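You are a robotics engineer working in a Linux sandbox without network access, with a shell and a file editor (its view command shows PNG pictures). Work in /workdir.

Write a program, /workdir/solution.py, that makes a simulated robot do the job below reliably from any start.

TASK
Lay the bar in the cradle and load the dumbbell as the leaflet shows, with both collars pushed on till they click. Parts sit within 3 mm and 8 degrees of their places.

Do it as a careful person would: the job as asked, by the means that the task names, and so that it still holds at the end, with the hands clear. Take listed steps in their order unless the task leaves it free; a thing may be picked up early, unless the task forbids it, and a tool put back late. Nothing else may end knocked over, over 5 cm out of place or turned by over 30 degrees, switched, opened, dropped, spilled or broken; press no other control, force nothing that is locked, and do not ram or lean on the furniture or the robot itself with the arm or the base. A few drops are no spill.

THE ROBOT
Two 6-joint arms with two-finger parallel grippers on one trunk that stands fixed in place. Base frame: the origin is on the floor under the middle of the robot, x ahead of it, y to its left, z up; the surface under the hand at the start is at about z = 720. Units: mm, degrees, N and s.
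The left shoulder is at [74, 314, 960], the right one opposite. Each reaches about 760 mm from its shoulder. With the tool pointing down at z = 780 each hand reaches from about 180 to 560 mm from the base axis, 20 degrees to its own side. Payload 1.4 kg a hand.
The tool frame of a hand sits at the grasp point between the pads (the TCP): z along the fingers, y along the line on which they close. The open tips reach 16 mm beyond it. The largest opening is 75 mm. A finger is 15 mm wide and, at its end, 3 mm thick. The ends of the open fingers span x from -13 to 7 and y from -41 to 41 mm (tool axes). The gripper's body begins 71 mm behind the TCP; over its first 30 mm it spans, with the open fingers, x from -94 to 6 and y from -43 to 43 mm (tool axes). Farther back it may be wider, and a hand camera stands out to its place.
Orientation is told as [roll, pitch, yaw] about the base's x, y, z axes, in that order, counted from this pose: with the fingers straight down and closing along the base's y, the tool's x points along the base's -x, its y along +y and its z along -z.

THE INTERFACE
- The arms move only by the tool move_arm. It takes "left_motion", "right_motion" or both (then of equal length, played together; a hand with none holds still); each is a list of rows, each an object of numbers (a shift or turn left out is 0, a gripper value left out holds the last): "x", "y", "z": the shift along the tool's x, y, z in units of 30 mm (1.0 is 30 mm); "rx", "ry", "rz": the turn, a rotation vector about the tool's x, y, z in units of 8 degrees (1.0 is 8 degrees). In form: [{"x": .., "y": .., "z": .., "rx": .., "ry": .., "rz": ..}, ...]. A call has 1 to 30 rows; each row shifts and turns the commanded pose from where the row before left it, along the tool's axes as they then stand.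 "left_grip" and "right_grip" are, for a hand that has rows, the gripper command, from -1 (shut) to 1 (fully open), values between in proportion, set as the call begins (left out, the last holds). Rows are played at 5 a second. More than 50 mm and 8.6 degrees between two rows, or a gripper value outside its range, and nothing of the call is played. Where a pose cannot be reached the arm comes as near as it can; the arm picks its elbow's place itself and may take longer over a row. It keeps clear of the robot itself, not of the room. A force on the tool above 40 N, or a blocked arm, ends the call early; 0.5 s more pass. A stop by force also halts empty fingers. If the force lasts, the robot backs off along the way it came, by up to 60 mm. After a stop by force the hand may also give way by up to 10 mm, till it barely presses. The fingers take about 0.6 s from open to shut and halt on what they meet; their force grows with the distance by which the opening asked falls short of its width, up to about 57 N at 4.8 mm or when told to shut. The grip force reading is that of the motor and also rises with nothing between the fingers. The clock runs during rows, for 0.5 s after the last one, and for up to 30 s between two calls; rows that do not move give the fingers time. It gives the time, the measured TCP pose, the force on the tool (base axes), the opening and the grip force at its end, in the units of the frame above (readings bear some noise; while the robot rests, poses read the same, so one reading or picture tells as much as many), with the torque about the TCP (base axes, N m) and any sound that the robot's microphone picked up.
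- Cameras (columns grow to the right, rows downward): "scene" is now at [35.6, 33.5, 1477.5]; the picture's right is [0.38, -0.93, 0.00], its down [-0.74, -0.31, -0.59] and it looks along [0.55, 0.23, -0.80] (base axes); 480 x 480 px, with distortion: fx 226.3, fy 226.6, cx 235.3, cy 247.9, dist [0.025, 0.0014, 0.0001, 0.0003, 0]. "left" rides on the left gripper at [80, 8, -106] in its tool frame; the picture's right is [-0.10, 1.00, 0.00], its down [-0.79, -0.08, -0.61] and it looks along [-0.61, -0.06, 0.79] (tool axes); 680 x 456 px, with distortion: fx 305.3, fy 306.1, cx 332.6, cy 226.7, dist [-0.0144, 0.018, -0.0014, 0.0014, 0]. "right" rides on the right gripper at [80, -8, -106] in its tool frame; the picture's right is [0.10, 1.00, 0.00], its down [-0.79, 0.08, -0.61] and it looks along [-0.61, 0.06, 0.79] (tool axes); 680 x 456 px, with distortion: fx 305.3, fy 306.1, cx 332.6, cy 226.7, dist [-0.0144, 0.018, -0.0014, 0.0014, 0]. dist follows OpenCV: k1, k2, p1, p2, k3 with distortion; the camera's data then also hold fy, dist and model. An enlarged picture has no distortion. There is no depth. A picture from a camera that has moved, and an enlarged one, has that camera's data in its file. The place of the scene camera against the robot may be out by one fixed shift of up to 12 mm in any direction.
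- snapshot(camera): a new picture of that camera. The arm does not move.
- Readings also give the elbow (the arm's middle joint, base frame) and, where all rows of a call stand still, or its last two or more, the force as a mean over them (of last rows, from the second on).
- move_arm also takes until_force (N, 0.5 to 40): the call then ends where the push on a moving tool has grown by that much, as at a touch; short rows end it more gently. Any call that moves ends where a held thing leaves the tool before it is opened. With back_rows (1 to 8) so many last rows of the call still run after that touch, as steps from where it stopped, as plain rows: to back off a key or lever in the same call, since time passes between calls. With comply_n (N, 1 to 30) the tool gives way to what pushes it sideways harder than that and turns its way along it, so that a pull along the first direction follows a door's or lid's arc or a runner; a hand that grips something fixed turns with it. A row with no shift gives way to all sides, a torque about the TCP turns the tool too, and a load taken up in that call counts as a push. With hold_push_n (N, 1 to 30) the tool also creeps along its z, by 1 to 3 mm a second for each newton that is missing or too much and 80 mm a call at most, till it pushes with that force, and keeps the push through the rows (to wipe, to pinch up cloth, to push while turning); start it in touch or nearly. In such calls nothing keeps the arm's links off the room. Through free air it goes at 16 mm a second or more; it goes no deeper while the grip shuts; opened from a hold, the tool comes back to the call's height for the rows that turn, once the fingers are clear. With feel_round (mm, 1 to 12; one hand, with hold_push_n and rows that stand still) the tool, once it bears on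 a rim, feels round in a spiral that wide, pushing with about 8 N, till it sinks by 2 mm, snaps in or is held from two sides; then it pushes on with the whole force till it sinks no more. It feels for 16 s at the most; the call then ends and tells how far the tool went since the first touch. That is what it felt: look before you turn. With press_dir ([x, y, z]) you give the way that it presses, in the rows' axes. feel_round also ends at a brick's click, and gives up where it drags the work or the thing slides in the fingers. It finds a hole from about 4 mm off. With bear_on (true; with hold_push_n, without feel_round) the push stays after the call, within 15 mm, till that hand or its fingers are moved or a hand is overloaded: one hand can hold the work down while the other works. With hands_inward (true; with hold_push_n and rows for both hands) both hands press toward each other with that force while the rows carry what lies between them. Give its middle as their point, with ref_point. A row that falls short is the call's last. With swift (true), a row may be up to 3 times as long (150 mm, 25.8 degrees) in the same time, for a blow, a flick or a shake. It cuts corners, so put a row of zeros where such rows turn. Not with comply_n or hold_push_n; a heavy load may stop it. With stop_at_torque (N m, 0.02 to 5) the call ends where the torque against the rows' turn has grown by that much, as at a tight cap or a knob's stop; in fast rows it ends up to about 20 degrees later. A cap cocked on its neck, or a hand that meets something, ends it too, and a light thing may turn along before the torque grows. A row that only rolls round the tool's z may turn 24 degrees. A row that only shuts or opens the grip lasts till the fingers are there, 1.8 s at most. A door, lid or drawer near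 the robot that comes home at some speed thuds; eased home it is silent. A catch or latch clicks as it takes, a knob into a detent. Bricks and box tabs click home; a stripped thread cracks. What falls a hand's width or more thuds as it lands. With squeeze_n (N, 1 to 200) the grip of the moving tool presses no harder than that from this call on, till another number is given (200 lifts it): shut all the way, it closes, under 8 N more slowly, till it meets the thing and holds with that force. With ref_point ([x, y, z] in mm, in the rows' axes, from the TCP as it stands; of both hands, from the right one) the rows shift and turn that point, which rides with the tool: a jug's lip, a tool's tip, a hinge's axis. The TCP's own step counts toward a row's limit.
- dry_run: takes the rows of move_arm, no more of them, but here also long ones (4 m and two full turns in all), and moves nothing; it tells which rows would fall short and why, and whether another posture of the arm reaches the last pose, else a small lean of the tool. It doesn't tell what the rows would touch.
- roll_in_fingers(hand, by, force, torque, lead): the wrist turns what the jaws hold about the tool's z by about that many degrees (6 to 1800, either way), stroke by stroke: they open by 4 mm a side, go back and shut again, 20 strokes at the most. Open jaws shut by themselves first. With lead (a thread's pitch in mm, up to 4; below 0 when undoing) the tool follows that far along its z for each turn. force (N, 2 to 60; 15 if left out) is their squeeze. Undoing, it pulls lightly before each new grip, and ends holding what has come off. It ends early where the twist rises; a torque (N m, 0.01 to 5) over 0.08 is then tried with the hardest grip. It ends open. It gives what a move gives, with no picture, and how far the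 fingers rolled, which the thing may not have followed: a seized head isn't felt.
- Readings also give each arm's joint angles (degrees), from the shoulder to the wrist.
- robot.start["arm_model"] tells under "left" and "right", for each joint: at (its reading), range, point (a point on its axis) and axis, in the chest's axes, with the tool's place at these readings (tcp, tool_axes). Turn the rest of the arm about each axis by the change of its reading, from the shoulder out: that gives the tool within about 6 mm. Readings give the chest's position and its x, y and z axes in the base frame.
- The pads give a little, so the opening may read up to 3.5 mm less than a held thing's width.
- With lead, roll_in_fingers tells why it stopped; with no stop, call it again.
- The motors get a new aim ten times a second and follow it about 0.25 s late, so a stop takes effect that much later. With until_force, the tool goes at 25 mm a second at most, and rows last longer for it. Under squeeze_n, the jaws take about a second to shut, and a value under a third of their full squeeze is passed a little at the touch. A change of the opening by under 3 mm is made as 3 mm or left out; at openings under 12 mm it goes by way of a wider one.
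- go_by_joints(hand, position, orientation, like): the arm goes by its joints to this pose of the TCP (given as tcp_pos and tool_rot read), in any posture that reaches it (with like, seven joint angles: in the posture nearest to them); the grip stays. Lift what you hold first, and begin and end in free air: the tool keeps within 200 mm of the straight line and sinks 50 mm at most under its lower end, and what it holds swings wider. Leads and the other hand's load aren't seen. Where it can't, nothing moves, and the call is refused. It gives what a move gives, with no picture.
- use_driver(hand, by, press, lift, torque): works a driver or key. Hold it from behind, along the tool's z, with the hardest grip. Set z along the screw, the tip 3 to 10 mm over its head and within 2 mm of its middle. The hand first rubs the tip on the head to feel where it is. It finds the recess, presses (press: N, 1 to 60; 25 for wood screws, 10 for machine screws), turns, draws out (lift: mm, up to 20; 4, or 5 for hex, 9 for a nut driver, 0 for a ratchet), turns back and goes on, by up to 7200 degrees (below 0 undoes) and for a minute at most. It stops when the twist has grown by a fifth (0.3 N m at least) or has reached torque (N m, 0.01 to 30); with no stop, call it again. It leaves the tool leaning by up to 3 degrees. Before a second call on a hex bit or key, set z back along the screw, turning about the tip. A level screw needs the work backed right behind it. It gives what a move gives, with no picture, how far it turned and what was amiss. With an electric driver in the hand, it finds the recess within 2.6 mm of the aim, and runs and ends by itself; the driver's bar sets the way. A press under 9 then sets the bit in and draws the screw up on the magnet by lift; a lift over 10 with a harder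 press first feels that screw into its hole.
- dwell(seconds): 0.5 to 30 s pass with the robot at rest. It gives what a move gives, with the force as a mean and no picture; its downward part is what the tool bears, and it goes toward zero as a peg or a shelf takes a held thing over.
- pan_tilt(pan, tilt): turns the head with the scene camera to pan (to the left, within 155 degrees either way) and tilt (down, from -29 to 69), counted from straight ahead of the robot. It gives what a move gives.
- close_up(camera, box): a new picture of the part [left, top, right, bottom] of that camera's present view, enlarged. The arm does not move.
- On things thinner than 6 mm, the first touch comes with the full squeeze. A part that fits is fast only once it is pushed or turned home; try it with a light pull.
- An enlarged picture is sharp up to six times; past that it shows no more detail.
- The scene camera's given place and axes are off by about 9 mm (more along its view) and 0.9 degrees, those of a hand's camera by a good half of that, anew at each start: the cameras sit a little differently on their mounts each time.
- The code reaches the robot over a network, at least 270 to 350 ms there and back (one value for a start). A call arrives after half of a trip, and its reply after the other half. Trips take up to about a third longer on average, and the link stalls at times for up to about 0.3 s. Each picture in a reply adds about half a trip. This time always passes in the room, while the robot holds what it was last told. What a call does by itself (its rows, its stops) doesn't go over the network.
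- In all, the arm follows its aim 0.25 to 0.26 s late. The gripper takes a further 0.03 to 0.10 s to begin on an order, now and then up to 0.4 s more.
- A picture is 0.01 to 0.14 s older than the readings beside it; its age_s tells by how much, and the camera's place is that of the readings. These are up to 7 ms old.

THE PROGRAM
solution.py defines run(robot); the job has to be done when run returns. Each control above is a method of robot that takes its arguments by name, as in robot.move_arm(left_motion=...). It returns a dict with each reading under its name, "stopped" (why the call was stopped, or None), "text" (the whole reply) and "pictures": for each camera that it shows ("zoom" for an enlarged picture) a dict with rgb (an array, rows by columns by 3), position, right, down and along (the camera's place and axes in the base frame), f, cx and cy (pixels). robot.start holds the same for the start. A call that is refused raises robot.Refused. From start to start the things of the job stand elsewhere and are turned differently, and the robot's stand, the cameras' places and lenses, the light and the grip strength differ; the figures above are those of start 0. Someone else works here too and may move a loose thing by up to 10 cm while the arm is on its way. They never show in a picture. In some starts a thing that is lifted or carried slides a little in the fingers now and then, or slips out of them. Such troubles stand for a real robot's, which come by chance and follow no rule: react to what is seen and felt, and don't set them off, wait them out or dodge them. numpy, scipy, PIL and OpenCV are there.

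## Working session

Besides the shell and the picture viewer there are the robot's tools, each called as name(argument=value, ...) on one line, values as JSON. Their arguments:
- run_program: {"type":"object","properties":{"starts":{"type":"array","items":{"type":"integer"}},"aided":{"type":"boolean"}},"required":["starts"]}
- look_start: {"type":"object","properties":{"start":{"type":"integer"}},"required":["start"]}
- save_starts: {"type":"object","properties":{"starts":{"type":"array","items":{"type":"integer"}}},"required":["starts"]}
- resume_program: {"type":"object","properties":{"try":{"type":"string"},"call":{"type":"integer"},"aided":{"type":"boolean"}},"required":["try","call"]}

Start 0 reads:
clock: 0.0
left_tcp_pos: [223.1, 502.4, 1008.0]
left_tool_rot: [0.5, 0.2, 0.5]
left_force: [-0.2, 1.4, -0.4]
left_ft_torque: [0.02, 0.0, -0.02]
left_opening: 75.0
left_grasp_force: 0.1
left_joint angles: [-44.1, 3.8, 0.0, 94.3, 81.6, 90.5, -43.6]
left_elbow: [87.0, 326.0, 1223.0]
right_tcp_pos: [291.5, -416.1, 962.0]
right_tool_rot: [-0.4, 0.9, -0.6]
right_force: [-0.1, 0.1, 0.8]
right_ft_torque: [-0.01, -0.01, 0.0]
right_opening: 75.0
right_grasp_force: 0.0
right_joint angles: [-22.5, 6.7, 0.0, 101.8, 72.3, 90.7, -22.0]
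right_elbow: [107.1, -319.0, 1221.8]
chest position: [-0.1, 0.0, 960.0]
chest axes: [[1.0, 0.0, 0.0], [0.0, 1.0, 0.0], [0.0, 0.0, 1.0]]
head pan, tilt: [22.3, 53.6]
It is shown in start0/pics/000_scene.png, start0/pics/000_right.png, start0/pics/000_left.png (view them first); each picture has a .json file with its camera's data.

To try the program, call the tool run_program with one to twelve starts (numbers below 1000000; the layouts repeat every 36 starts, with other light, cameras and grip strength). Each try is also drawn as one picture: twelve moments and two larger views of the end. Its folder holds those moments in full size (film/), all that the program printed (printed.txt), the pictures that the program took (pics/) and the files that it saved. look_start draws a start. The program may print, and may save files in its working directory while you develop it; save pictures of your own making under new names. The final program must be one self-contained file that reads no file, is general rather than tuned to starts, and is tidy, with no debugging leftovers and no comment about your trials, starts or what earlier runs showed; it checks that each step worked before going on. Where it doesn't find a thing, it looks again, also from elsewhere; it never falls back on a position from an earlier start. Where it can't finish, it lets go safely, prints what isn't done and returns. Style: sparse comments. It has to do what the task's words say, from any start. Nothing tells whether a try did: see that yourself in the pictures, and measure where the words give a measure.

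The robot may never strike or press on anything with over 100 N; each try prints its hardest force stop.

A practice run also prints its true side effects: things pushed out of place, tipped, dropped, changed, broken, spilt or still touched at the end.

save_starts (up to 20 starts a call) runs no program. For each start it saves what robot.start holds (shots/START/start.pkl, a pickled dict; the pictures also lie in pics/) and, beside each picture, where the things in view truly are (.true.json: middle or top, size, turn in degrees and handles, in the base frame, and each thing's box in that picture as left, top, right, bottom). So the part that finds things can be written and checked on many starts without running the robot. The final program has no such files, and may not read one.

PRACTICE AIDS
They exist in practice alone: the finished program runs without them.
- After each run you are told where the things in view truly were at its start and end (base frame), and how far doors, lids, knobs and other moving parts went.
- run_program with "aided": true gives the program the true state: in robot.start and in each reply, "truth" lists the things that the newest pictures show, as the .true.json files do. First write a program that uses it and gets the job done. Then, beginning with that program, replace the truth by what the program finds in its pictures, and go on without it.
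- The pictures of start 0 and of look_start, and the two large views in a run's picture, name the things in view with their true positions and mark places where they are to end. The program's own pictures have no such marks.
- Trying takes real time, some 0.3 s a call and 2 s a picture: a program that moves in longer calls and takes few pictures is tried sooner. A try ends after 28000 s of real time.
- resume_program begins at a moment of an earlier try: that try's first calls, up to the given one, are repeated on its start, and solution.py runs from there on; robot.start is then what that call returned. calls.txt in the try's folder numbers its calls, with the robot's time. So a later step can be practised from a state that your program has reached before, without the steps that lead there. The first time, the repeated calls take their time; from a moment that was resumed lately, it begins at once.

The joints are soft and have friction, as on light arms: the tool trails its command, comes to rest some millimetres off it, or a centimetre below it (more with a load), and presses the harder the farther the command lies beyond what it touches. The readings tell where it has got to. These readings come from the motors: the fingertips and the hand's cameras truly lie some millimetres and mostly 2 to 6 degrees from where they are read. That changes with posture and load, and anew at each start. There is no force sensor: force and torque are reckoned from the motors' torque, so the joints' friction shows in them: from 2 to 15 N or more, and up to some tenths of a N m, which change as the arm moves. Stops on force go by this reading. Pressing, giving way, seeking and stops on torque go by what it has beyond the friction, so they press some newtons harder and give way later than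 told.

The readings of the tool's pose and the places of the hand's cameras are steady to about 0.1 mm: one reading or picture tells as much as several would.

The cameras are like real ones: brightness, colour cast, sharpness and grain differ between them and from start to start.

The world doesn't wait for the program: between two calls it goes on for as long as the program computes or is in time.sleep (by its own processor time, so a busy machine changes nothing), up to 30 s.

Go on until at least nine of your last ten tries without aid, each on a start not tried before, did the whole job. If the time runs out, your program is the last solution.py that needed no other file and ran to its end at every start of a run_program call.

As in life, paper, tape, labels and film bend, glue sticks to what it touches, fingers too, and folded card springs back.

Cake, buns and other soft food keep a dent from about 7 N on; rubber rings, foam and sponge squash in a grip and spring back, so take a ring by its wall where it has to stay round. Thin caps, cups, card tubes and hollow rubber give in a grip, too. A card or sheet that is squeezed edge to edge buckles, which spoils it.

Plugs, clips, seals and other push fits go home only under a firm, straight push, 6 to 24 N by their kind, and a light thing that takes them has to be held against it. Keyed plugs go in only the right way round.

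```bash
cd /workdir; ls -laR . | head -50; cat start0/pics/*.json; nproc; python3 -c "import cv2, scipy, numpy; print(cv2.__version__, scipy.__version__, numpy.__version__)"
```

```text
.:
total 16
drwxr-xr-x  4 agent agent 4096 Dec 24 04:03 .
drwxr-xr-x 22 root  root  4096 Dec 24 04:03 ..
drwxr-xr-x  2 agent agent 4096 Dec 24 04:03 pics
drwxr-xr-x  3 agent agent 4096 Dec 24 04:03 start0

./pics:
total 8
drwxr-xr-x 2 agent agent 4096 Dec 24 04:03 .
drwxr-xr-x 4 agent agent 4096 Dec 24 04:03 ..

./start0:
total 12
drwxr-xr-x 3 agent agent 4096 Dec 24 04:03 .
drwxr-xr-x 4 agent agent 4096 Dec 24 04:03 ..
drwxr-xr-x 2 agent agent 4096 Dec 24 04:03 pics

./start0/pics:
total 1160
drwxr-xr-x 2 agent agent   4096 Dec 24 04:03 .
drwxr-xr-x 3 agent agent   4096 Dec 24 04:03 ..
-rw-r--r-- 1 agent agent    274 Jan  1  1970 000_left.json
-rw-r--r-- 1 agent agent 407154 Jan  1  1970 000_left.png
-rw-r--r-- 1 agent agent    274 Jan  1  1970 000_right.json
-rw-r--r-- 1 agent agent 436090 Jan  1  1970 000_right.png
-rw-r--r-- 1 agent agent    267 Jan  1  1970 000_scene.json
-rw-r--r-- 1 agent agent 315845 Jan  1  1970 000_scene.png
{"position": [143.7, 509.0, 1114.9], "right": [0.0882, 0.9961, 0.0075], "down": [0.7887, -0.0745, 0.6103], "along": [0.6084, -0.048, -0.7922], "f": 305.3, "cx": 332.6, "cy": 226.7, "fy": 306.1, "dist": [-0.0144, 0.018, -0.0014, 0.0014, 0], "model": "radial", "age_s": 0.017}{"position": [213.3, -422.6, 1069.7], "right": [-0.0881, 0.9961, -0.0061], "down": [0.797, 0.0741, 0.5995], "along": [0.5975, 0.048, -0.8004], "f": 305.3, "cx": 332.6, "cy": 226.7, "fy": 306.1, "dist": [-0.0144, 0.018, -0.0014, 0.0014, 0], "model": "radial", "age_s": 0.024}{"position": [35.6, 33.5, 1477.5], "right": [0.38, -0.925, 0.0], "down": [-0.7442, -0.3058, -0.5938], "along": [0.5493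, 0.2257, -0.8046], "f": 226.3, "cx": 235.3, "cy": 247.9, "fy": 226.6, "dist": [0.025, 0.0014, 0.0001, 0.0003, 0], "model": "radial", "age_s": 0.032}2
4.12.0 1.16.1 2.3.5
```

View /workdir/start0/pics/000_scene.png

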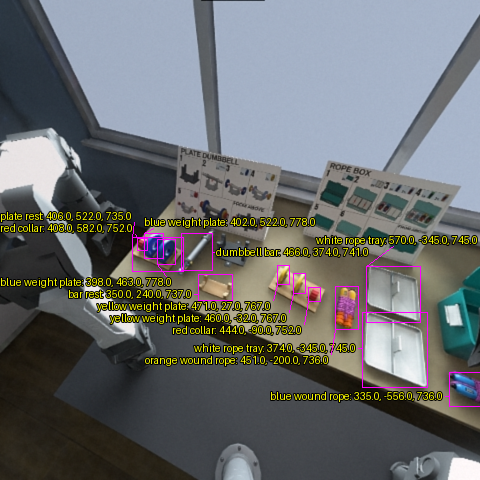

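View /workdir/start0/pics/000_right.png

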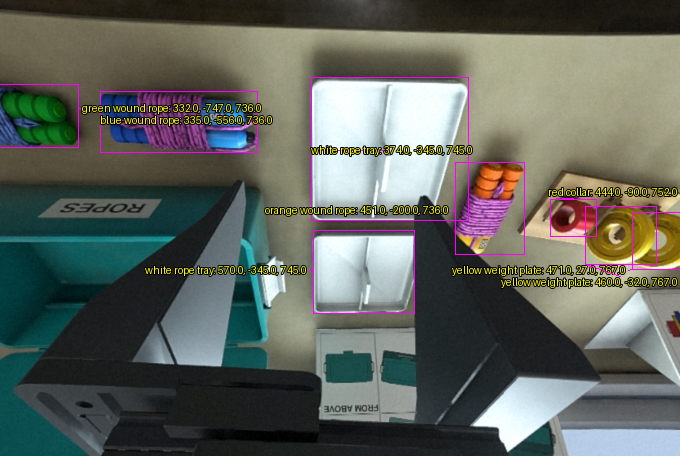

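View /workdir/start0/pics/000_left.png

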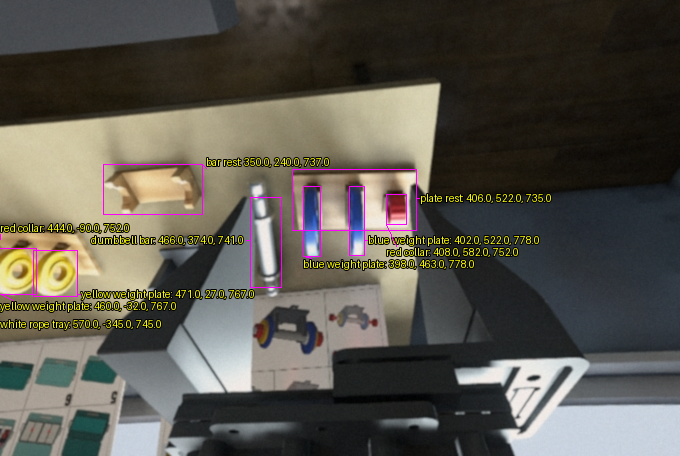

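save_starts(starts=[0,1,2,3,4,5,6,7,8,9,10,11,12,13,14,15,16,17,18,19])

```text
shots/0: start.pkl, pics/000_scene.true.json, pics/000_right.true.json, pics/000_left.true.json
shots/1: start.pkl, pics/000_scene.true.json, pics/000_right.true.json, pics/000_left.true.json
shots/2: start.pkl, pics/000_scene.true.json, pics/000_right.true.json, pics/000_left.true.json
shots/3: start.pkl, pics/000_scene.true.json, pics/000_right.true.json, pics/000_left.true.json
shots/4: start.pkl, pics/000_scene.true.json, pics/000_right.true.json, pics/000_left.true.json
shots/5: start.pkl, pics/000_scene.true.json, pics/000_right.true.json, pics/000_left.true.json
shots/6: start.pkl, pics/000_scene.true.json, pics/000_right.true.json, pics/000_left.true.json
shots/7: start.pkl, pics/000_scene.true.json, pics/000_right.true.json, pics/000_left.true.json
shots/8: start.pkl, pics/000_scene.true.json, pics/000_right.true.json, pics/000_left.true.json
shots/9: start.pkl, pics/000_scene.true.json, pics/000_right.true.json, pics/000_left.true.json
shots/10: start.pkl, pics/000_scene.true.json, pics/000_right.true.json, pics/000_left.true.json
shots/11: start.pkl, pics/000_scene.true.json, pics/000_right.true.json, pics/000_left.true.json
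shots/12: start.pkl, pics/000_scene.true.json, pics/000_right.true.json, pics/000_left.true.json
shots/13: start.pkl, pics/000_scene.true.json, pics/000_right.true.json, pics/000_left.true.json
shots/14: start.pkl, pics/000_scene.true.json, pics/000_right.true.json, pics/000_left.true.json
shots/15: start.pkl, pics/000_scene.true.json, pics/000_right.true.json, pics/000_left.true.json
shots/16: start.pkl, pics/000_scene.true.json, pics/000_right.true.json, pics/000_left.true.json
shots/17: start.pkl, pics/000_scene.true.json, pics/000_right.true.json, pics/000_left.true.json
shots/18: start.pkl, pics/000_scene.true.json, pics/000_right.true.json, pics/000_left.true.json
shots/19: start.pkl, pics/000_scene.true.json, pics/000_right.true.json, pics/000_left.true.json
```

look_start(start=1)

```text
clock: 0.0
left_tcp_pos: [248.4, 479.3, 962.7]
left_tool_rot: [0.4, 0.4, 0.6]
left_force: [0.9, 1.1, 0.8]
left_ft_torque: [0.03, 0.01, -0.01]
left_opening: 74.9
left_grasp_force: 0.0
left_joint angles: [-37.4, 4.9, 0.0, 103.5, 71.7, 90.6, -36.8]
left_elbow: [94.1, 326.0, 1223.0]
right_tcp_pos: [251.3, -105.5, 1022.1]
right_tool_rot: [0.0, -0.1, 0.8]
right_force: [0.1, 0.1, -0.2]
right_ft_torque: [0.0, 0.02, -0.01]
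right_opening: 74.9
right_grasp_force: 0.1
right_joint angles: [39.7, 8.0, 0.0, 86.4, 85.6, 90.1, 38.9]
right_elbow: [104.1, -263.9, 1221.0]
chest position: [-0.1, -0.1, 960.1]
chest axes: [[1.0, 0.0, 0.0], [0.0, 1.0, 0.0], [0.0, 0.0, 1.0]]
head pan, tilt: [22.0, 52.1]
pictures: runs/002_start1/pics/000_scene.png, runs/002_start1/pics/000_right.png, runs/002_start1/pics/000_left.png
```

save_starts(starts=[20,21,22,23,24,25,26,27,28,29,30,31,32,33,34,35])

```text
shots/20: start.pkl, pics/000_scene.true.json, pics/000_right.true.json, pics/000_left.true.json
shots/21: start.pkl, pics/000_scene.true.json, pics/000_right.true.json, pics/000_left.true.json
shots/22: start.pkl, pics/000_scene.true.json, pics/000_right.true.json, pics/000_left.true.json
shots/23: start.pkl, pics/000_scene.true.json, pics/000_right.true.json, pics/000_left.true.json
shots/24: start.pkl, pics/000_scene.true.json, pics/000_right.true.json, pics/000_left.true.json
shots/25: start.pkl, pics/000_scene.true.json, pics/000_right.true.json, pics/000_left.true.json
shots/26: start.pkl, pics/000_scene.true.json, pics/000_right.true.json, pics/000_left.true.json
shots/27: start.pkl, pics/000_scene.true.json, pics/000_right.true.json, pics/000_left.true.json
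shots/28: start.pkl, pics/000_scene.true.json, pics/000_right.true.json, pics/000_left.true.json
shots/29: start.pkl, pics/000_scene.true.json, pics/000_right.true.json, pics/000_left.true.json
shots/30: start.pkl, pics/000_scene.true.json, pics/000_right.true.json, pics/000_left.true.json
shots/31: start.pkl, pics/000_scene.true.json, pics/000_right.true.json, pics/000_left.true.json
shots/32: start.pkl, pics/000_scene.true.json, pics/000_right.true.json, pics/000_left.true.json
shots/33: start.pkl, pics/000_scene.true.json, pics/000_right.true.json, pics/000_left.true.json
shots/34: start.pkl, pics/000_scene.true.json, pics/000_right.true.json, pics/000_left.true.json
shots/35: start.pkl, pics/000_scene.true.json, pics/000_right.true.json, pics/000_left.true.json
```

```bash
cd /workdir; ls shots/0 shots/0/pics; python3 -c "
import json,pickle
for c in ['scene','left']:
  d=json.load(open(f'shots/0/pics/000_{c}.true.json'))
  print(json.dumps(d)[:6000])
  print()
s=pickle.load(open('shots/0/start.pkl','rb'))
for k,v in s.items():
  if k!='pictures': print(k,':',v)
print({k:(v if k!='rgb' else v.shape) for k,v in s['pictures']['left'].items()})
"
```

```text
shots/0:
pics
start.pkl

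shots/0/pics:
000_left.json
000_left.png
000_left.true.json
000_right.json
000_right.png
000_right.true.json
000_scene.json
000_scene.png
000_scene.true.json
{"time_s": 0.0, "things": [{"name": "dumbbell bar", "centre": [466.0, 374.0, 741.0], "size": [184.0, 42.0, 42.0], "yaw": 173.0, "tilt": 0, "foot_top_z": [720.0, 762.0], "box": [181, 233, 212, 270]}, {"name": "blue weight plate", "centre": [402.0, 522.0, 778.0], "size": [96.0, 96.0, 14.0], "yaw": -4.0, "tilt": 90, "foot_top_z": [726.0, 830.0], "box": [144, 233, 163, 258]}, {"name": "yellow weight plate", "centre": [471.0, 27.0, 767.0], "size": [74.0, 74.0, 11.0], "yaw": 170.0, "tilt": 90, "foot_top_z": [727.0, 807.0], "box": [277, 265, 289, 284]}, {"name": "blue weight plate", "centre": [398.0, 463.0, 778.0], "size": [96.0, 96.0, 14.0], "yaw": -4.0, "tilt": 90, "foot_top_z": [726.0, 830.0], "box": [157, 239, 175, 264]}, {"name": "yellow weight plate", "centre": [460.0, -32.0, 767.0], "size": [74.0, 74.0, 11.0], "yaw": 170.0, "tilt": 90, "foot_top_z": [727.0, 807.0], "box": [293, 273, 305, 293]}, {"name": "red collar", "centre": [408.0, 582.0, 752.0], "size": [44.0, 44.0, 22.0], "yaw": -4.0, "tilt": 90, "foot_top_z": [728.0, 776.0], "box": [137, 238, 147, 250]}, {"name": "red collar", "centre": [444.0, -90.0, 752.0], "size": [44.0, 44.0, 22.0], "yaw": -10.0, "tilt": 90, "foot_top_z": [728.0, 776.0], "box": [308, 287, 320, 301]}, {"name": "white rope tray", "centre": [374.0, -345.0, 745.0], "size": [158.0, 169.0, 50.0], "yaw": -90.0, "tilt": 0, "foot_top_z": [720.0, 770.0], "box": [362, 312, 427, 387]}, {"name": "blue wound rope", "centre": [335.0, -556.0, 736.0], "size": [57.0, 144.0, 33.0], "yaw": -2.0, "tilt": 0, "foot_top_z": [720.0, 753.0], "box": [449, 372, 486, 406]}, {"name": "plate rest", "centre": [406.0, 522.0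, 735.0], "size": [176.0, 100.0, 29.0], "yaw": -94.0, "tilt": 0, "foot_top_z": [720.0, 749.0], "box": [132, 237, 183, 271]}, {"name": "orange wound rope", "centre": [451.0, -200.0, 736.0], "size": [57.0, 144.0, 33.0], "yaw": -92.0, "tilt": 0, "foot_top_z": [720.0, 753.0], "box": [335, 286, 358, 329]}, {"name": "white rope tray", "centre": [570.0, -345.0, 745.0], "size": [158.0, 169.0, 50.0], "yaw": -90.0, "tilt": 0, "foot_top_z": [720.0, 770.0], "box": [366, 266, 420, 322]}, {"name": "green wound rope", "centre": [332.0, -747.0, 736.0], "size": [57.0, 144.0, 33.0], "yaw": 177.0, "tilt": 0, "foot_top_z": [720.0, 753.0]}, {"name": "bar rest", "centre": [350.0, 240.0, 737.0], "size": [110.0, 52.0, 34.0], "yaw": -90.0, "tilt": 0, "foot_top_z": [720.0, 754.0], "box": [198, 274, 232, 300]}]}

{"time_s": 0.0, "things": [{"name": "dumbbell bar", "centre": [466.0, 374.0, 741.0], "size": [184.0, 42.0, 42.0], "yaw": 173.0, "tilt": 0, "foot_top_z": [720.0, 762.0], "box": [250, 197, 281, 287]}, {"name": "blue weight plate", "centre": [402.0, 522.0, 778.0], "size": [96.0, 96.0, 14.0], "yaw": -4.0, "tilt": 90, "foot_top_z": [726.0, 830.0], "box": [349, 186, 364, 255]}, {"name": "yellow weight plate", "centre": [471.0, 27.0, 767.0], "size": [74.0, 74.0, 11.0], "yaw": 170.0, "tilt": 90, "foot_top_z": [727.0, 807.0], "box": [33, 250, 77, 296]}, {"name": "blue weight plate", "centre": [398.0, 463.0, 778.0], "size": [96.0, 96.0, 14.0], "yaw": -4.0, "tilt": 90, "foot_top_z": [726.0, 830.0], "box": [303, 186, 320, 256]}, {"name": "yellow weight plate", "centre": [460.0, -32.0, 767.0], "size": [74.0, 74.0, 11.0], "yaw": 170.0, "tilt": 90, "foot_top_z": [727.0, 807.0], "box": [-11, 248, 36, 294]}, {"name": "red collar", "centre": [408.0, 582.0, 752.0], "size": [44.0, 44.0, 22.0], "yaw": -4.0, "tilt":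 90, "foot_top_z": [728.0, 776.0], "box": [386, 194, 406, 224]}, {"name": "red collar", "centre": [444.0, -90.0, 752.0], "size": [44.0, 44.0, 22.0], "yaw": -10.0, "tilt": 90, "foot_top_z": [728.0, 776.0], "box": [-17, 246, -1, 273]}, {"name": "white rope tray", "centre": [374.0, -345.0, 745.0], "size": [158.0, 169.0, 50.0], "yaw": -90.0, "tilt": 0, "foot_top_z": [720.0, 770.0]}, {"name": "blue wound rope", "centre": [335.0, -556.0, 736.0], "size": [57.0, 144.0, 33.0], "yaw": -2.0, "tilt": 0, "foot_top_z": [720.0, 753.0]}, {"name": "plate rest", "centre": [406.0, 522.0, 735.0], "size": [176.0, 100.0, 29.0], "yaw": -94.0, "tilt": 0, "foot_top_z": [720.0, 749.0], "box": [292, 169, 416, 230]}, {"name": "orange wound rope", "centre": [451.0, -200.0, 736.0], "size": [57.0, 144.0, 33.0], "yaw": -92.0, "tilt": 0, "foot_top_z": [720.0, 753.0]}, {"name": "white rope tray", "centre": [570.0, -345.0, 745.0], "size": [158.0, 169.0, 50.0], "yaw": -90.0, "tilt": 0, "foot_top_z": [720.0, 770.0], "box": [-18, 314, -7, 331]}, {"name": "green wound rope", "centre": [332.0, -747.0, 736.0], "size": [57.0, 144.0, 33.0], "yaw": 177.0, "tilt": 0, "foot_top_z": [720.0, 753.0]}, {"name": "bar rest", "centre": [350.0, 240.0, 737.0], "size": [110.0, 52.0, 34.0], "yaw": -90.0, "tilt": 0, "foot_top_z": [720.0, 754.0], "box": [103, 164, 202, 214]}]}

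stopped : None
text : clock: 0.0
left_tcp_pos: [223.1, 502.4, 1008.0]
left_tool_rot: [0.5, 0.2, 0.5]
left_force: [-0.2, 1.4, -0.4]
left_ft_torque: [0.02, 0.0, -0.02]
left_opening: 75.0
left_grasp_force: 0.1
left_joint angles: [-44.1, 3.8, 0.0, 94.3, 81.6, 90.5, -43.6]
left_elbow: [87.0, 326.0, 1223.0]
right_tcp_pos: [291.5, -416.1, 962.0]
right_tool_rot: [-0.4, 0.9, -0.6]
right_force: [-0.1, 0.1, 0.8]
right_ft_torque: [-0.01, -0.01, 0.0]
right_opening: 75.0
right_grasp_force: 0.0
right_joint angles: [-22.5, 6.7, 0.0, 101.8, 72.3, 90.7, -22.0]
right_elbow: [107.1, -319.0, 1221.8]
chest position: [-0.1, 0.0, 960.0]
chest axes: [[1.0, 0.0, 0.0], [0.0, 1.0, 0.0], [0.0, 0.0, 1.0]]
head pan, tilt: [22.3, 53.6]
clock : 0.0
left_tcp_pos : [223.1, 502.4, 1008.0]
left_tool_rot : [0.5, 0.2, 0.5]
left_force : [-0.2, 1.4, -0.4]
left_ft_torque : [0.02, 0.0, -0.02]
left_opening : 75.0
left_grasp_force : 0.1
left_joint angles : [-44.1, 3.8, 0.0, 94.3, 81.6, 90.5, -43.6]
left_elbow : [87.0, 326.0, 1223.0]
right_tcp_pos : [291.5, -416.1, 962.0]
right_tool_rot : [-0.4, 0.9, -0.6]
right_force : [-0.1, 0.1, 0.8]
right_ft_torque : [-0.01, -0.01, 0.0]
right_opening : 75.0
right_grasp_force : 0.0
right_joint angles : [-22.5, 6.7, 0.0, 101.8, 72.3, 90.7, -22.0]
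right_elbow : [107.1, -319.0, 1221.8]
chest position : [-0.1, 0.0, 960.0]
chest axes : [[1.0, 0.0, 0.0], [0.0, 1.0, 0.0], [0.0, 0.0, 1.0]]
head pan, tilt : [22.3, 53.6]
arm_model : {'left': {'at': [-44.1, 3.83, 0.0, 94.3, 81.62, 90.49, -43.57], 'range': [[-148.0, 173.0], [-88.0, 118.0], [0.0, 0.0], [2.0, 175.0], [-88.0, 88.0], [2.0, 178.0], [-118.0, 118.0]], 'point': [[60.0, 300.0, -40.9], [74.4, 313.9, 0.0], [74.4, 313.9, 0.0], [87.0, 326.2, 263.4], [267.3, 500.8, 288.2], [295.9, 528.6, 214.3], [267.4, 501.4, 178.9]], 'axis': [[0.0, 0.0, -1.0], [-0.6959, 0.7182, 0.0], [0.0, 0.0, 0.0], [-0.6959, 0.7182, 0.0], [-0.6959, 0.7182, 0.0], [0.7182, 0.6958, 0.0044], [0.0028, -0.0092, 1.0]], 'slides': [False, False, False, False, False, False, False], 'tcp': [223.1, 502.2, 48.0], 'tool_axes': [[-1.0, -0.0093, 0.0027], [-0.0092, 0.9999, 0.0092], [-0.0028, 0.0092, -1.0]]}, 'right': {'at': [-22.55, 6.66, 0.0, 101.8, 72.26, 90.69, -21.99], 'range': [[-148.0, 173.0], [-88.0, 118.0], [0.0, 0.0], [2.0, 175.0], [-88.0, 88.0], [2.0, 178.0], [-118.0, 118.0]], 'point': [[60.0, -300.0, -40.9], [78.5, -307.6, 0.0], [78.5, -307.6, 0.0], [106.8, -319.4, 262.2], [339.0, -415.8, 241.5], [374.6, -430.6, 167.0], [337.5, -415.7, 132.2]], 'axis': [[0.0, 0.0, 1.0], [0.3834, 0.9236, 0.0], [0.0, 0.0, 0.0], [0.3834, 0.9236, 0.0], [0.3834, 0.9236, 0.0], [-0.9235, 0.3834, 0.0126], [-0.0163, -0.0063, -0.9998]], 'slides': [False, False, False, False, False, False, False], 'tcp': [291.4, -416.1, 2.0], 'tool_axes': [[-0.9998, 0.0096, 0.0162], [0.0095, 0.9999, -0.0064], [-0.0163, -0.0063, -0.9998]]}}
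{'position': array([ 143.7,  509. , 1114.9]), 'right': array([0.0882, 0.9961, 0.0075]), 'down': array([ 0.7887, -0.0745,  0.6103]), 'along': array([ 0.6084, -0.048 , -0.7922]), 'f': 305.3, 'cx': 332.6, 'cy': 226.7, 'fy': 306.1, 'dist': array([-0.0144,  0.018 , -0.0014,  0.0014,  0.    ]), 'model': 'radial', 'age_s': 0.017, 'rgb': (456, 680, 3)}
```

View /workdir/runs/002_start1/pics/000_scene.png

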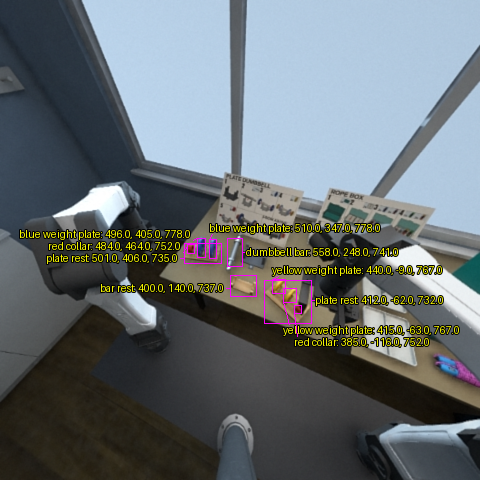

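```bash
cd /workdir; cat > tab.py <<'E'
import json,pickle
for s in range(36):
  d=json.load(open(f'shots/{s}/pics/000_scene.true.json'))
  st=pickle.load(open(f'shots/{s}/start.pkl','rb'))
  print(s, st['head pan, tilt'], st['left_tcp_pos'], st['right_tcp_pos'], st['chest position'])
  print('    ',' | '.join(f"{t['name'].replace('weight plate','').replace('dumbbell ','')[:10]} {[int(x) for x in t['centre']]} {t['yaw']:.0f}" for t in d['things'] if 'rope' not in t['name']))
E
python3 tab.py
cat > solution.py <<'E'
def run(robot):
    robot.close_up(camera="scene", box=[170,135,290,255])
    robot.close_up(camera="scene", box=[172,140,232,200])
    robot.close_up(camera="scene", box=[222,150,282,210])
    robot.close_up(camera="scene", box=[172,180,232,240])
    robot.close_up(camera="scene", box=[222,185,282,245])
    robot.close_up(camera="scene", box=[180,220,260,300])
    robot.close_up(camera="scene", box=[120,210,200,290])
    robot.close_up(camera="scene", box=[255,245,335,325])
    robot.close_up(camera="left", box=[220,150,430,300])
    robot.close_up(camera="left", box=[0,150,230,310])
E
```

```text
0 [22.3, 53.6] [223.1, 502.4, 1008.0] [291.5, -416.1, 962.0] [-0.1, 0.0, 960.0]
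     bar [466, 374, 741] 173 | blue  [402, 522, 778] -4 | yellow  [471, 27, 767] 170 | blue  [398, 463, 778] -4 | yellow  [460, -32, 767] 170 | red collar [408, 582, 752] -4 | red collar [444, -90, 752] -10 | plate rest [406, 522, 735] -94 | bar rest [350, 240, 737] -90
1 [22.0, 52.1] [248.4, 479.3, 962.7] [251.3, -105.5, 1022.1] [-0.1, -0.1, 960.1]
     bar [558, 248, 741] -173 | blue  [496, 405, 778] 13 | yellow  [440, -9, 767] 155 | blue  [510, 347, 778] 13 | yellow  [415, -63, 767] 155 | red collar [484, 464, 752] 13 | red collar [385, -116, 752] -25 | plate rest [412, -62, 732] -115 | plate rest [501, 406, 735] -77 | bar rest [400, 140, 737] -90
2 [7.6, 52.6] [245.9, 481.0, 963.5] [276.9, -441.3, 1007.7] [-0.2, 0.0, 960.0]
     bar [564, 184, 746] 171 | blue  [481, 387, 778] -4 | yellow  [494, 19, 767] 165 | blue  [477, 327, 778] -4 | yellow  [479, -39, 767] 165 | red collar [487, 446, 752] -4 | red collar [459, -96, 752] -15 | plate rest [485, 386, 735] -94 | bar rest [449, 190, 737] -90
3 [-1.8, 62.9] [276.8, 435.7, 962.2] [241.4, -484.8, 1022.9] [0.2, -0.0, 960.2]
     bar [543, 5, 741] 173 | blue  [466, 318, 778] 16 | yellow  [472, -97, 767] -154 | blue  [482, 260, 778] 16 | yellow  [499, -151, 767] -154 | red collar [452, 376, 752] 16 | red collar [520, -207, 752] 26 | plate rest [470, 319, 735] -74 | bar rest [400, 140, 737] -90
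4 [23.5, 45.1] [249.5, 481.2, 986.1] [308.4, -122.9, 966.3] [-0.1, -0.0, 960.0]
     bar [534, 206, 741] 103 | blue  [460, 435, 778] 8 | yellow  [520, 7, 767] -168 | blue  [468, 376, 778] 8 | yellow  [532, -52, 767] -168 | red collar [453, 495, 752] 8 | red collar [539, -111, 752] 12 | plate rest [529, -52, 732] -78 | plate rest [464, 436, 735] -82 | bar rest [450, 190, 737] -90
5 [8.9, 63.0] [315.7, 94.1, 969.4] [344.0, -193.2, 965.6] [-0.1, 0.1, 960.0]
     bar [351, 68, 741] 72 | blue  [372, 270, 778] -39 | yellow  [319, -101, 767] -167 | blue  [335, 223, 778] -39 | yellow  [332, -159, 767] -167 | red collar [411, 316, 752] -39 | red collar [341, -219, 752] 13 | bar rest [296, 91, 737] -93 | plate rest [329, -160, 732] -77 | plate rest [375, 267, 735] -129 | leaflet [663, 235, 853] -96
6 [9.1, 59.3] [307.8, 124.7, 966.5] [256.9, -471.4, 963.1] [0.1, -0.1, 960.0]
     bar [439, 139, 749] 8 | blue  [452, 326, 778] -29 | yellow  [440, -63, 767] -177 | blue  [423, 274, 778] -29 | yellow  [443, -122, 767] -177 | red collar [483, 378, 752] -29 | red collar [441, -183, 752] 3 | bar rest [350, 140, 737] -90 | plate rest [456, 324, 735] -119 | plate rest [440, -123, 732] -87 | leaflet [685, 172, 853] -91
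7 [17.4, 66.2] [264.9, 457.4, 963.6] [307.5, -122.6, 967.0] [-0.3, -0.2, 960.0]
     bar [416, 212, 741] -142 | blue  [290, 409, 778] -7 | yellow  [290, -84, 767] -141 | blue  [282, 349, 778] -7 | yellow  [328, -130, 767] -141 | red collar [299, 468, 752] -7 | red collar [361, -180, 752] 39 | plate rest [325, -132, 732] -51 | plate rest [294, 408, 735] -97 | bar rest [300, 140, 737] -90
8 [33.4, 51.3] [303.8, 253.6, 965.4] [297.0, -401.5, 963.0] [0.0, 0.1, 959.9]
     bar [459, 294, 741] 45 | blue  [462, 513, 778] -17 | yellow  [417, 92, 767] -152 | blue  [445, 456, 778] -17 | yellow  [446, 39, 767] -152 | red collar [481, 570, 752] -17 | red collar [469, -16, 752] 28 | bar rest [349, 240, 737] -90 | plate rest [443, 37, 732] -62 | plate rest [466, 512, 735] -107
9 [15.4, 60.1] [312.0, 111.4, 991.9] [309.6, -119.2, 966.5] [-0.1, 0.1, 960.0]
     bar [434, 139, 745] -43 | blue  [418, 362, 778] -8 | yellow  [423, -33, 767] 174 | blue  [409, 302, 778] -8 | yellow  [416, -92, 767] 174 | red collar [428, 421, 752] -8 | red collar [404, -151, 752] -6 | plate rest [413, -92, 732] -96 | bar rest [350, 90, 737] -90 | plate rest [422, 361, 735] -99 | leaflet [666, 219, 853] -81
10 [1.7, 57.7] [285.0, 429.6, 965.5] [327.1, -219.4, 965.8] [-0.1, -0.1, 959.9]
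     bar [427, 93, 741] -87 | blue  [371, 308, 778] 2 | yellow  [507, -115, 767] 152 | blue  [373, 248, 778] 2 | yellow  [478, -168, 767] 152 | red collar [371, 368, 752] 2 | red collar [445, -218, 752] -28 | plate rest [475, -166, 732] -118 | plate rest [375, 308, 735] -88 | bar rest [350, 40, 737] -90
11 [7.9, 61.6] [269.3, 450.1, 963.7] [293.2, -157.6, 995.7] [0.0, -0.0, 960.0]
     bar [373, 143, 741] -85 | blue  [437, 362, 778] -6 | yellow  [299, -49, 767] 177 | blue  [430, 303, 778] -6 | yellow  [296, -109, 767] 177 | red collar [445, 422, 752] -6 | red collar [287, -169, 752] -3 | plate rest [293, -109, 732] -93 | plate rest [441, 362, 735] -96 | bar rest [300, 90, 737] -90
12 [10.6, 57.7] [258.0, 467.5, 962.8] [297.8, -148.2, 989.8] [-0.0, -0.1, 960.1]
     bar [452, 124, 746] -7 | blue  [429, 381, 778] -36 | yellow  [506, -25, 767] 149 | blue  [394, 333, 778] -36 | yellow  [475, -77, 767] 149 | red collar [466, 429, 752] -36 | red collar [439, -125, 752] -31 | plate rest [433, 379, 735] -126 | plate rest [472, -75, 732] -121 | bar rest [387, 138, 737] -89
13 [14.5, 55.4] [338.9, 203.2, 965.5] [268.1, -64.9, 1015.5] [0.2, 0.1, 959.9]
     bar [471, 226, 741] -87 | blue  [524, 428, 778] 7 | yellow  [522, 41, 767] 165 | blue  [531, 368, 778] 7 | yellow  [506, -17, 767] 165 | red collar [519, 488, 752] 7 | red collar [485, -73, 752] -15 | bar rest [399, 190, 737] -90 | plate rest [503, -16, 732] -105 | plate rest [528, 428, 735] -83
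14 [1.4, 60.9] [268.4, 37.0, 968.7] [326.1, -221.4, 989.6] [0.1, 0.2, 959.8]
     bar [382, 12, 741] 71 | blue  [409, 227, 778] 16 | yellow  [412, -154, 767] 177 | blue  [425, 169, 778] 16 | yellow  [409, -214, 767] 177 | red collar [394, 285, 752] 16 | red collar [401, -274, 752] -3 | bar rest [300, 40, 737] -90 | plate rest [406, -214, 732] -93 | plate rest [413, 228, 735] -74
15 [14.8, 57.9] [338.6, 202.6, 966.0] [319.9, -85.8, 966.1] [0.0, 0.0, 960.1]
     bar [522, 325, 741] -172 | blue  [473, 477, 778] 0 | yellow  [459, -11, 767] 146 | blue  [472, 417, 778] 0 | yellow  [425, -60, 767] 146 | red collar [475, 537, 752] 0 | red collar [387, -107, 752] -34 | bar rest [400, 190, 737] -90 | plate rest [422, -58, 732] -124 | plate rest [477, 477, 735] -90
16 [16.1, 60.9] [309.6, 122.4, 965.8] [305.0, -129.8, 966.1] [0.1, -0.0, 960.0]
     bar [363, 115, 741] -97 | blue  [387, 376, 778] 1 | yellow  [424, -75, 767] 169 | blue  [387, 316, 778] 1 | yellow  [413, -134, 767] 169 | red collar [388, 436, 752] 1 | red collar [396, -192, 752] -11 | bar rest [299, 90, 737] -90 | plate rest [410, -134, 732] -101 | plate rest [391, 376, 735] -90 | leaflet [659, 106, 853] -105
17 [19.7, 65.2] [269.1, 455.6, 997.0] [306.3, -128.0, 965.8] [-0.1, 0.1, 959.9]
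     bar [316, 206, 741] -36 | blue  [334, 406, 778] -11 | yellow  [446, -94, 767] 144 | blue  [323, 347, 778] -11 | yellow  [411, -143, 767] 144 | red collar [348, 464, 752] -11 | red collar [371, -189, 752] -36 | plate rest [408, -141, 732] -126 | plate rest [338, 405, 735] -101 | bar rest [283, 140, 737] -91
18 [-2.4, 57.7] [303.4, 387.8, 964.3] [339.5, -308.9, 966.0] [0.1, 0.1, 960.1]
     bar [405, -33, 741] -32 | blue  [449, 276, 778] 21 | yellow  [330, -156, 767] 172 | blue  [470, 220, 778] 21 | yellow  [322, -215, 767] 172 | red collar [429, 333, 752] 21 | red collar [308, -274, 752] -8 | plate rest [319, -214, 732] -98 | plate rest [453, 277, 735] -69 | bar rest [300, 40, 737] -90
19 [15.8, 61.4] [307.0, 126.7, 990.2] [304.7, -132.0, 965.5] [0.1, 0.2, 960.0]
     bar [338, 64, 741] 45 | blue  [332, 338, 778] -25 | yellow  [355, -79, 767] -160 | blue  [306, 284, 778] -25 | yellow  [375, -136, 767] -160 | red collar [359, 392, 752] -25 | red collar [390, -194, 752] 20 | plate rest [372, -137, 732] -70 | bar rest [299, 140, 737] -90 | plate rest [335, 337, 735] -115 | leaflet [650, 175, 853] -70
20 [30.2, 65.9] [239.0, 489.9, 962.6] [279.9, -432.1, 961.2] [0.1, -0.2, 960.1]
     bar [415, 231, 741] -97 | blue  [302, 457, 778] 10 | yellow  [349, 2, 767] -144 | blue  [312, 398, 778] 10 | yellow  [384, -47, 767] -144 | red collar [294, 517, 752] 10 | red collar [415, -99, 752] 36 | plate rest [306, 458, 735] -80 | bar rest [299, 190, 737] -90
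21 [11.3, 49.5] [285.5, 424.5, 992.9] [314.2, -236.9, 986.2] [-0.1, -0.1, 960.1]
     bar [445, -33, 741] -175 | blue  [504, 304, 778] -10 | yellow  [534, -114, 767] -169 | blue  [494, 244, 778] -10 | yellow  [546, -173, 767] -169 | red collar [516, 362, 752] -10 | red collar [552, -233, 752] 11 | plate rest [542, -174, 732] -79 | plate rest [508, 303, 735] -100 | bar rest [400, 90, 737] -90
22 [24.0, 56.1] [238.8, 489.5, 963.1] [263.1, -75.0, 1006.0] [0.1, -0.1, 959.9]
     bar [444, 228, 741] 62 | blue  [381, 434, 778] -4 | yellow  [345, 7, 767] -152 | blue  [377, 374, 778] -4 | yellow  [374, -46, 767] -152 | red collar [387, 494, 752] -4 | red collar [397, -101, 752] 28 | plate rest [385, 434, 735] -94 | plate rest [371, -47, 732] -62 | bar rest [350, 190, 737] -90
23 [11.0, 62.6] [283.8, 429.2, 989.3] [326.9, -219.4, 965.8] [0.1, -0.0, 960.0]
     bar [365, 126, 745] 37 | blue  [491, 339, 778] -36 | yellow  [485, -134, 767] -173 | blue  [456, 291, 778] -36 | yellow  [492, -194, 767] -173 | red collar [528, 387, 752] -36 | red collar [494, -254, 752] 7 | plate rest [489, -194, 732] -83 | plate rest [494, 337, 735] -126 | bar rest [338, 107, 737] -86
24 [10.0, 61.6] [260.9, 462.9, 1000.9] [302.1, -137.2, 1008.6] [-0.1, 0.0, 959.9]
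     bar [480, 191, 745] -168 | blue  [528, 402, 778] -12 | yellow  [490, -44, 767] 169 | blue  [516, 344, 778] -12 | yellow  [478, -103, 767] 169 | red collar [542, 461, 752] -12 | red collar [461, -161, 752] -11 | plate rest [475, -102, 732] -101 | plate rest [533, 402, 735] -102 | bar rest [437, 182, 737] -114
25 [19.2, 59.5] [336.8, 207.8, 966.2] [319.6, -90.1, 966.5] [-0.0, 0.2, 960.0]
     bar [278, 299, 741] 88 | blue  [422, 446, 778] -20 | yellow  [402, 12, 767] 178 | blue  [401, 390, 778] -20 | yellow  [400, -48, 767] 178 | red collar [444, 502, 752] -20 | red collar [392, -108, 752] -2 | bar rest [349, 240, 737] -90 | plate rest [397, -48, 732] -92 | plate rest [426, 445, 735] -110
26 [20.5, 61.7] [221.8, 506.5, 963.0] [261.4, -68.2, 966.5] [-0.0, -0.0, 959.9]
     bar [467, 340, 741] -8 | blue  [453, 493, 778] 27 | yellow  [509, 64, 767] -156 | blue  [479, 439, 778] 27 | yellow  [534, 9, 767] -156 | red collar [427, 547, 752] 27 | red collar [553, -48, 752] 24 | plate rest [456, 495, 735] -63 | plate rest [531, 8, 732] -66 | bar rest [400, 240, 737] -90
27 [9.2, 57.2] [279.0, 431.5, 963.0] [331.8, -211.9, 988.1] [0.0, 0.1, 959.9]
     bar [413, 56, 742] 96 | blue  [459, 298, 778] 34 | yellow  [409, -87, 767] 179 | blue  [493, 249, 778] 34 | yellow  [408, -147, 767] 179 | red collar [428, 349, 752] 34 | red collar [401, -206, 752] -1 | plate rest [404, -147, 732] -91 | plate rest [463, 301, 735] -56 | bar rest [350, 90, 737] -90
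28 [24.5, 51.0] [252.1, 475.5, 962.1] [272.8, -448.8, 987.7] [0.1, 0.1, 960.0]
     bar [435, 173, 749] 179 | blue  [361, 442, 778] -26 | yellow  [399, -15, 767] -163 | blue  [335, 388, 778] -26 | yellow  [417, -73, 767] -163 | red collar [390, 495, 752] -26 | red collar [429, -132, 752] 17 | plate rest [365, 440, 735] -116 | bar rest [349, 190, 737] -90
29 [-3.4, 54.4] [299.1, 403.0, 963.6] [312.6, -294.1, 965.7] [-0.0, -0.2, 960.0]
     bar [498, -15, 741] 91 | blue  [535, 265, 778] -27 | yellow  [475, -186, 767] 163 | blue  [508, 211, 778] -27 | yellow  [457, -243, 767] 163 | red collar [565, 317, 752] -27 | red collar [433, -298, 752] -18 | plate rest [454, -242, 732] -108 | plate rest [539, 263, 735] -117 | bar rest [450, 40, 737] -90
30 [10.3, 58.9] [312.7, 114.2, 966.8] [302.4, -143.2, 1022.2] [-0.1, -0.0, 959.9]
     bar [330, 105, 741] 88 | blue  [494, 340, 778] 23 | yellow  [427, -56, 767] 169 | blue  [517, 285, 778] 23 | yellow  [416, -114, 767] 169 | red collar [472, 396, 752] 23 | red collar [399, -172, 752] -11 | bar rest [400, 140, 737] -90 | plate rest [413, -114, 732] -101 | plate rest [497, 342, 735] -67
31 [10.1, 62.2] [265.3, 462.9, 962.4] [309.7, -117.1, 966.1] [0.0, 0.0, 960.0]
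     bar [352, 130, 741] -108 | blue  [430, 441, 778] -23 | yellow  [412, -53, 767] 178 | blue  [406, 386, 778] -23 | yellow  [410, -113, 767] 178 | red collar [456, 495, 752] -23 | red collar [402, -173, 752] -2 | plate rest [406, -113, 732] -92 | plate rest [434, 439, 735] -114 | bar rest [300, 190, 737] -90
32 [14.7, 64.7] [310.2, 130.1, 965.1] [348.6, -183.7, 966.0] [-0.0, 0.1, 960.1]
     bar [422, 204, 741] 7 | blue  [477, 349, 778] -1 | yellow  [457, -107, 767] 145 | blue  [476, 289, 778] -1 | yellow  [423, -157, 767] 145 | red collar [480, 409, 752] -1 | red collar [384, -202, 752] -35 | bar rest [350, 90, 737] -90 | plate rest [420, -155, 732] -125 | plate rest [481, 349, 735] -91 | leaflet [712, 181, 853] -69
33 [26.7, 54.0] [228.8, 490.5, 1020.0] [264.7, -69.3, 965.6] [0.1, 0.1, 960.0]
     bar [426, 235, 752] -108 | blue  [479, 512, 778] -13 | yellow  [412, 20, 767] 165 | blue  [465, 453, 778] -13 | yellow  [397, -38, 767] 165 | red collar [494, 570, 752] -13 | red collar [376, -94, 752] -15 | plate rest [394, -37, 732] -105 | plate rest [483, 511, 735] -103 | bar rest [426, 235, 737] -108
34 [16.2, 46.8] [233.6, 494.5, 963.9] [315.1, -100.8, 966.2] [0.0, -0.0, 959.9]
     bar [512, 214, 741] 82 | blue  [419, 454, 778] -2 | yellow  [518, 67, 767] -178 | blue  [416, 394, 778] -2 | yellow  [521, 7, 767] -178 | red collar [423, 514, 752] -2 | red collar [518, -54, 752] 2 | plate rest [423, 454, 735] -92 | plate rest [518, 6, 732] -88 | bar rest [400, 190, 737] -90
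35 [7.4, 46.2] [285.4, 427.3, 963.9] [310.3, -243.0, 997.4] [0.1, 0.3, 959.9]
     bar [486, 64, 741] -61 | blue  [542, 352, 778] -1 | yellow  [507, -137, 767] 170 | blue  [541, 292, 778] -1 | yellow  [496, -196, 767] 170 | red collar [545, 412, 752] -1 | red collar [480, -254, 752] -10 | plate rest [493, -195, 732] -100 | plate rest [546, 352, 735] -91 | bar rest [471, 3, 737] -65
```

run_program(starts=[0], aided=true)

```text
start 0: the program ran to its end; ended at 6 s after 10 calls; force stops 0; side effects: none; picture: runs/004_start0/film.png
truly, at the start (base frame, mm): dumbbell bar middle [466.0, 374.0, 741.0], turned 173.0 degrees; blue weight plate middle [402.0, 522.0, 778.0], turned -4.0 degrees; yellow weight plate middle [471.0, 27.0, 767.0], turned 170.0 degrees; blue weight plate middle [398.0, 463.0, 778.0], turned -4.0 degrees; yellow weight plate middle [460.0, -32.0, 767.0], turned 170.0 degrees; red collar middle [408.0, 582.0, 752.0], turned -4.0 degrees; red collar middle [444.0, -90.0, 752.0], turned -10.0 degrees; white rope tray middle [374.0, -345.0, 745.0], turned -90.0 degrees; blue wound rope middle [335.0, -556.0, 736.0], turned -2.0 degrees; plate rest middle [406.0, 522.0, 735.0], turned -94.0 degrees; orange wound rope middle [451.0, -200.0, 736.0], turned -92.0 degrees; white rope tray middle [570.0, -345.0, 745.0], turned -90.0 degrees; green wound rope middle [332.0, -747.0, 736.0], turned 177.0 degrees; bar rest middle [350.0, 240.0, 737.0], turned -90.0 degrees
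truly, at the end (base frame, mm): dumbbell bar middle [466.0, 374.0, 741.0], turned 173.0 degrees; blue weight plate middle [402.0, 522.0, 778.0], turned -4.0 degrees; yellow weight plate middle [471.0, 27.0, 767.0], turned 170.0 degrees; blue weight plate middle [398.0, 463.0, 778.0], turned -4.0 degrees; yellow weight plate middle [460.0, -32.0, 767.0], turned 170.0 degrees; red collar middle [408.0, 582.0, 752.0], turned -4.0 degrees; red collar middle [444.0, -90.0, 752.0], turned -10.0 degrees; white rope tray middle [374.0, -345.0, 745.0], turned -90.0 degrees; blue wound rope middle [335.0, -556.0, 736.0], turned -2.0 degrees; plate rest middle [406.0, 522.0, 735.0], turned -94.0 degrees; orange wound rope middle [451.0, -200.0, 736.0], turned -92.0 degrees; white rope tray middle [570.0, -345.0, 745.0], turned -90.0 degrees; green wound rope middle [332.0, -747.0, 736.0], turned 177.0 degrees; bar rest middle [350.0, 240.0, 737.0], turned -90.0 degrees
```

```bash
cd /workdir; ls -R runs/004_start0 | head -60; cat runs/004_start0/calls.txt; cat runs/004_start0/pics/001*.json; python3 -c "
from PIL import Image
import glob
for f in sorted(glob.glob('runs/004_start0/pics/*.png')): print(f, Image.open(f).size)"
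```

```text
runs/004_start0:
calls.txt
film
film.png
pics
printed.txt
solution.py

runs/004_start0/film:
00_0s.png
01_0s.png
02_0s.png
03_5s.png
04_5s.png
05_5s.png
06_5s.png
07_5s.png
08_5s.png
09_6s.png
10_6s.png
11_6s.png

runs/004_start0/pics:
000_left.json
000_left.png
000_right.json
000_right.png
000_scene.json
000_scene.png
001_zoom.json
001_zoom.png
002_zoom.json
002_zoom.png
003_zoom.json
003_zoom.png
004_zoom.json
004_zoom.png
005_zoom.json
005_zoom.png
006_zoom.json
006_zoom.png
007_zoom.json
007_zoom.png
008_zoom.json
008_zoom.png
009_zoom.json
009_zoom.png
010_zoom.json
010_zoom.png
1 0.2 s close_up
2 0.8 s close_up
3 1.4 s close_up
4 1.9 s close_up
5 2.4 s close_up
6 3.0 s close_up
7 3.5 s close_up
8 4.1 s close_up
9 4.6 s close_up
10 5.2 s close_up
{"position": [35.6, 33.5, 1477.5], "right": [0.38, -0.925, 0.0], "down": [-0.7442, -0.3058, -0.5938], "along": [0.5493, 0.2257, -0.8046], "f": 906.4, "cx": 261.1, "cy": 450.1, "age_s": 0.019}runs/004_start0/pics/000_left.png (680, 456)
runs/004_start0/pics/000_right.png (680, 456)
runs/004_start0/pics/000_scene.png (480, 480)
runs/004_start0/pics/001_zoom.png (480, 480)
runs/004_start0/pics/002_zoom.png (480, 480)
runs/004_start0/pics/003_zoom.png (480, 480)
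runs/004_start0/pics/004_zoom.png (480, 480)
runs/004_start0/pics/005_zoom.png (480, 480)
runs/004_start0/pics/006_zoom.png (480, 480)
runs/004_start0/pics/007_zoom.png (480, 480)
runs/004_start0/pics/008_zoom.png (480, 480)
runs/004_start0/pics/009_zoom.png (680, 455)
runs/004_start0/pics/010_zoom.png (680, 455)
```

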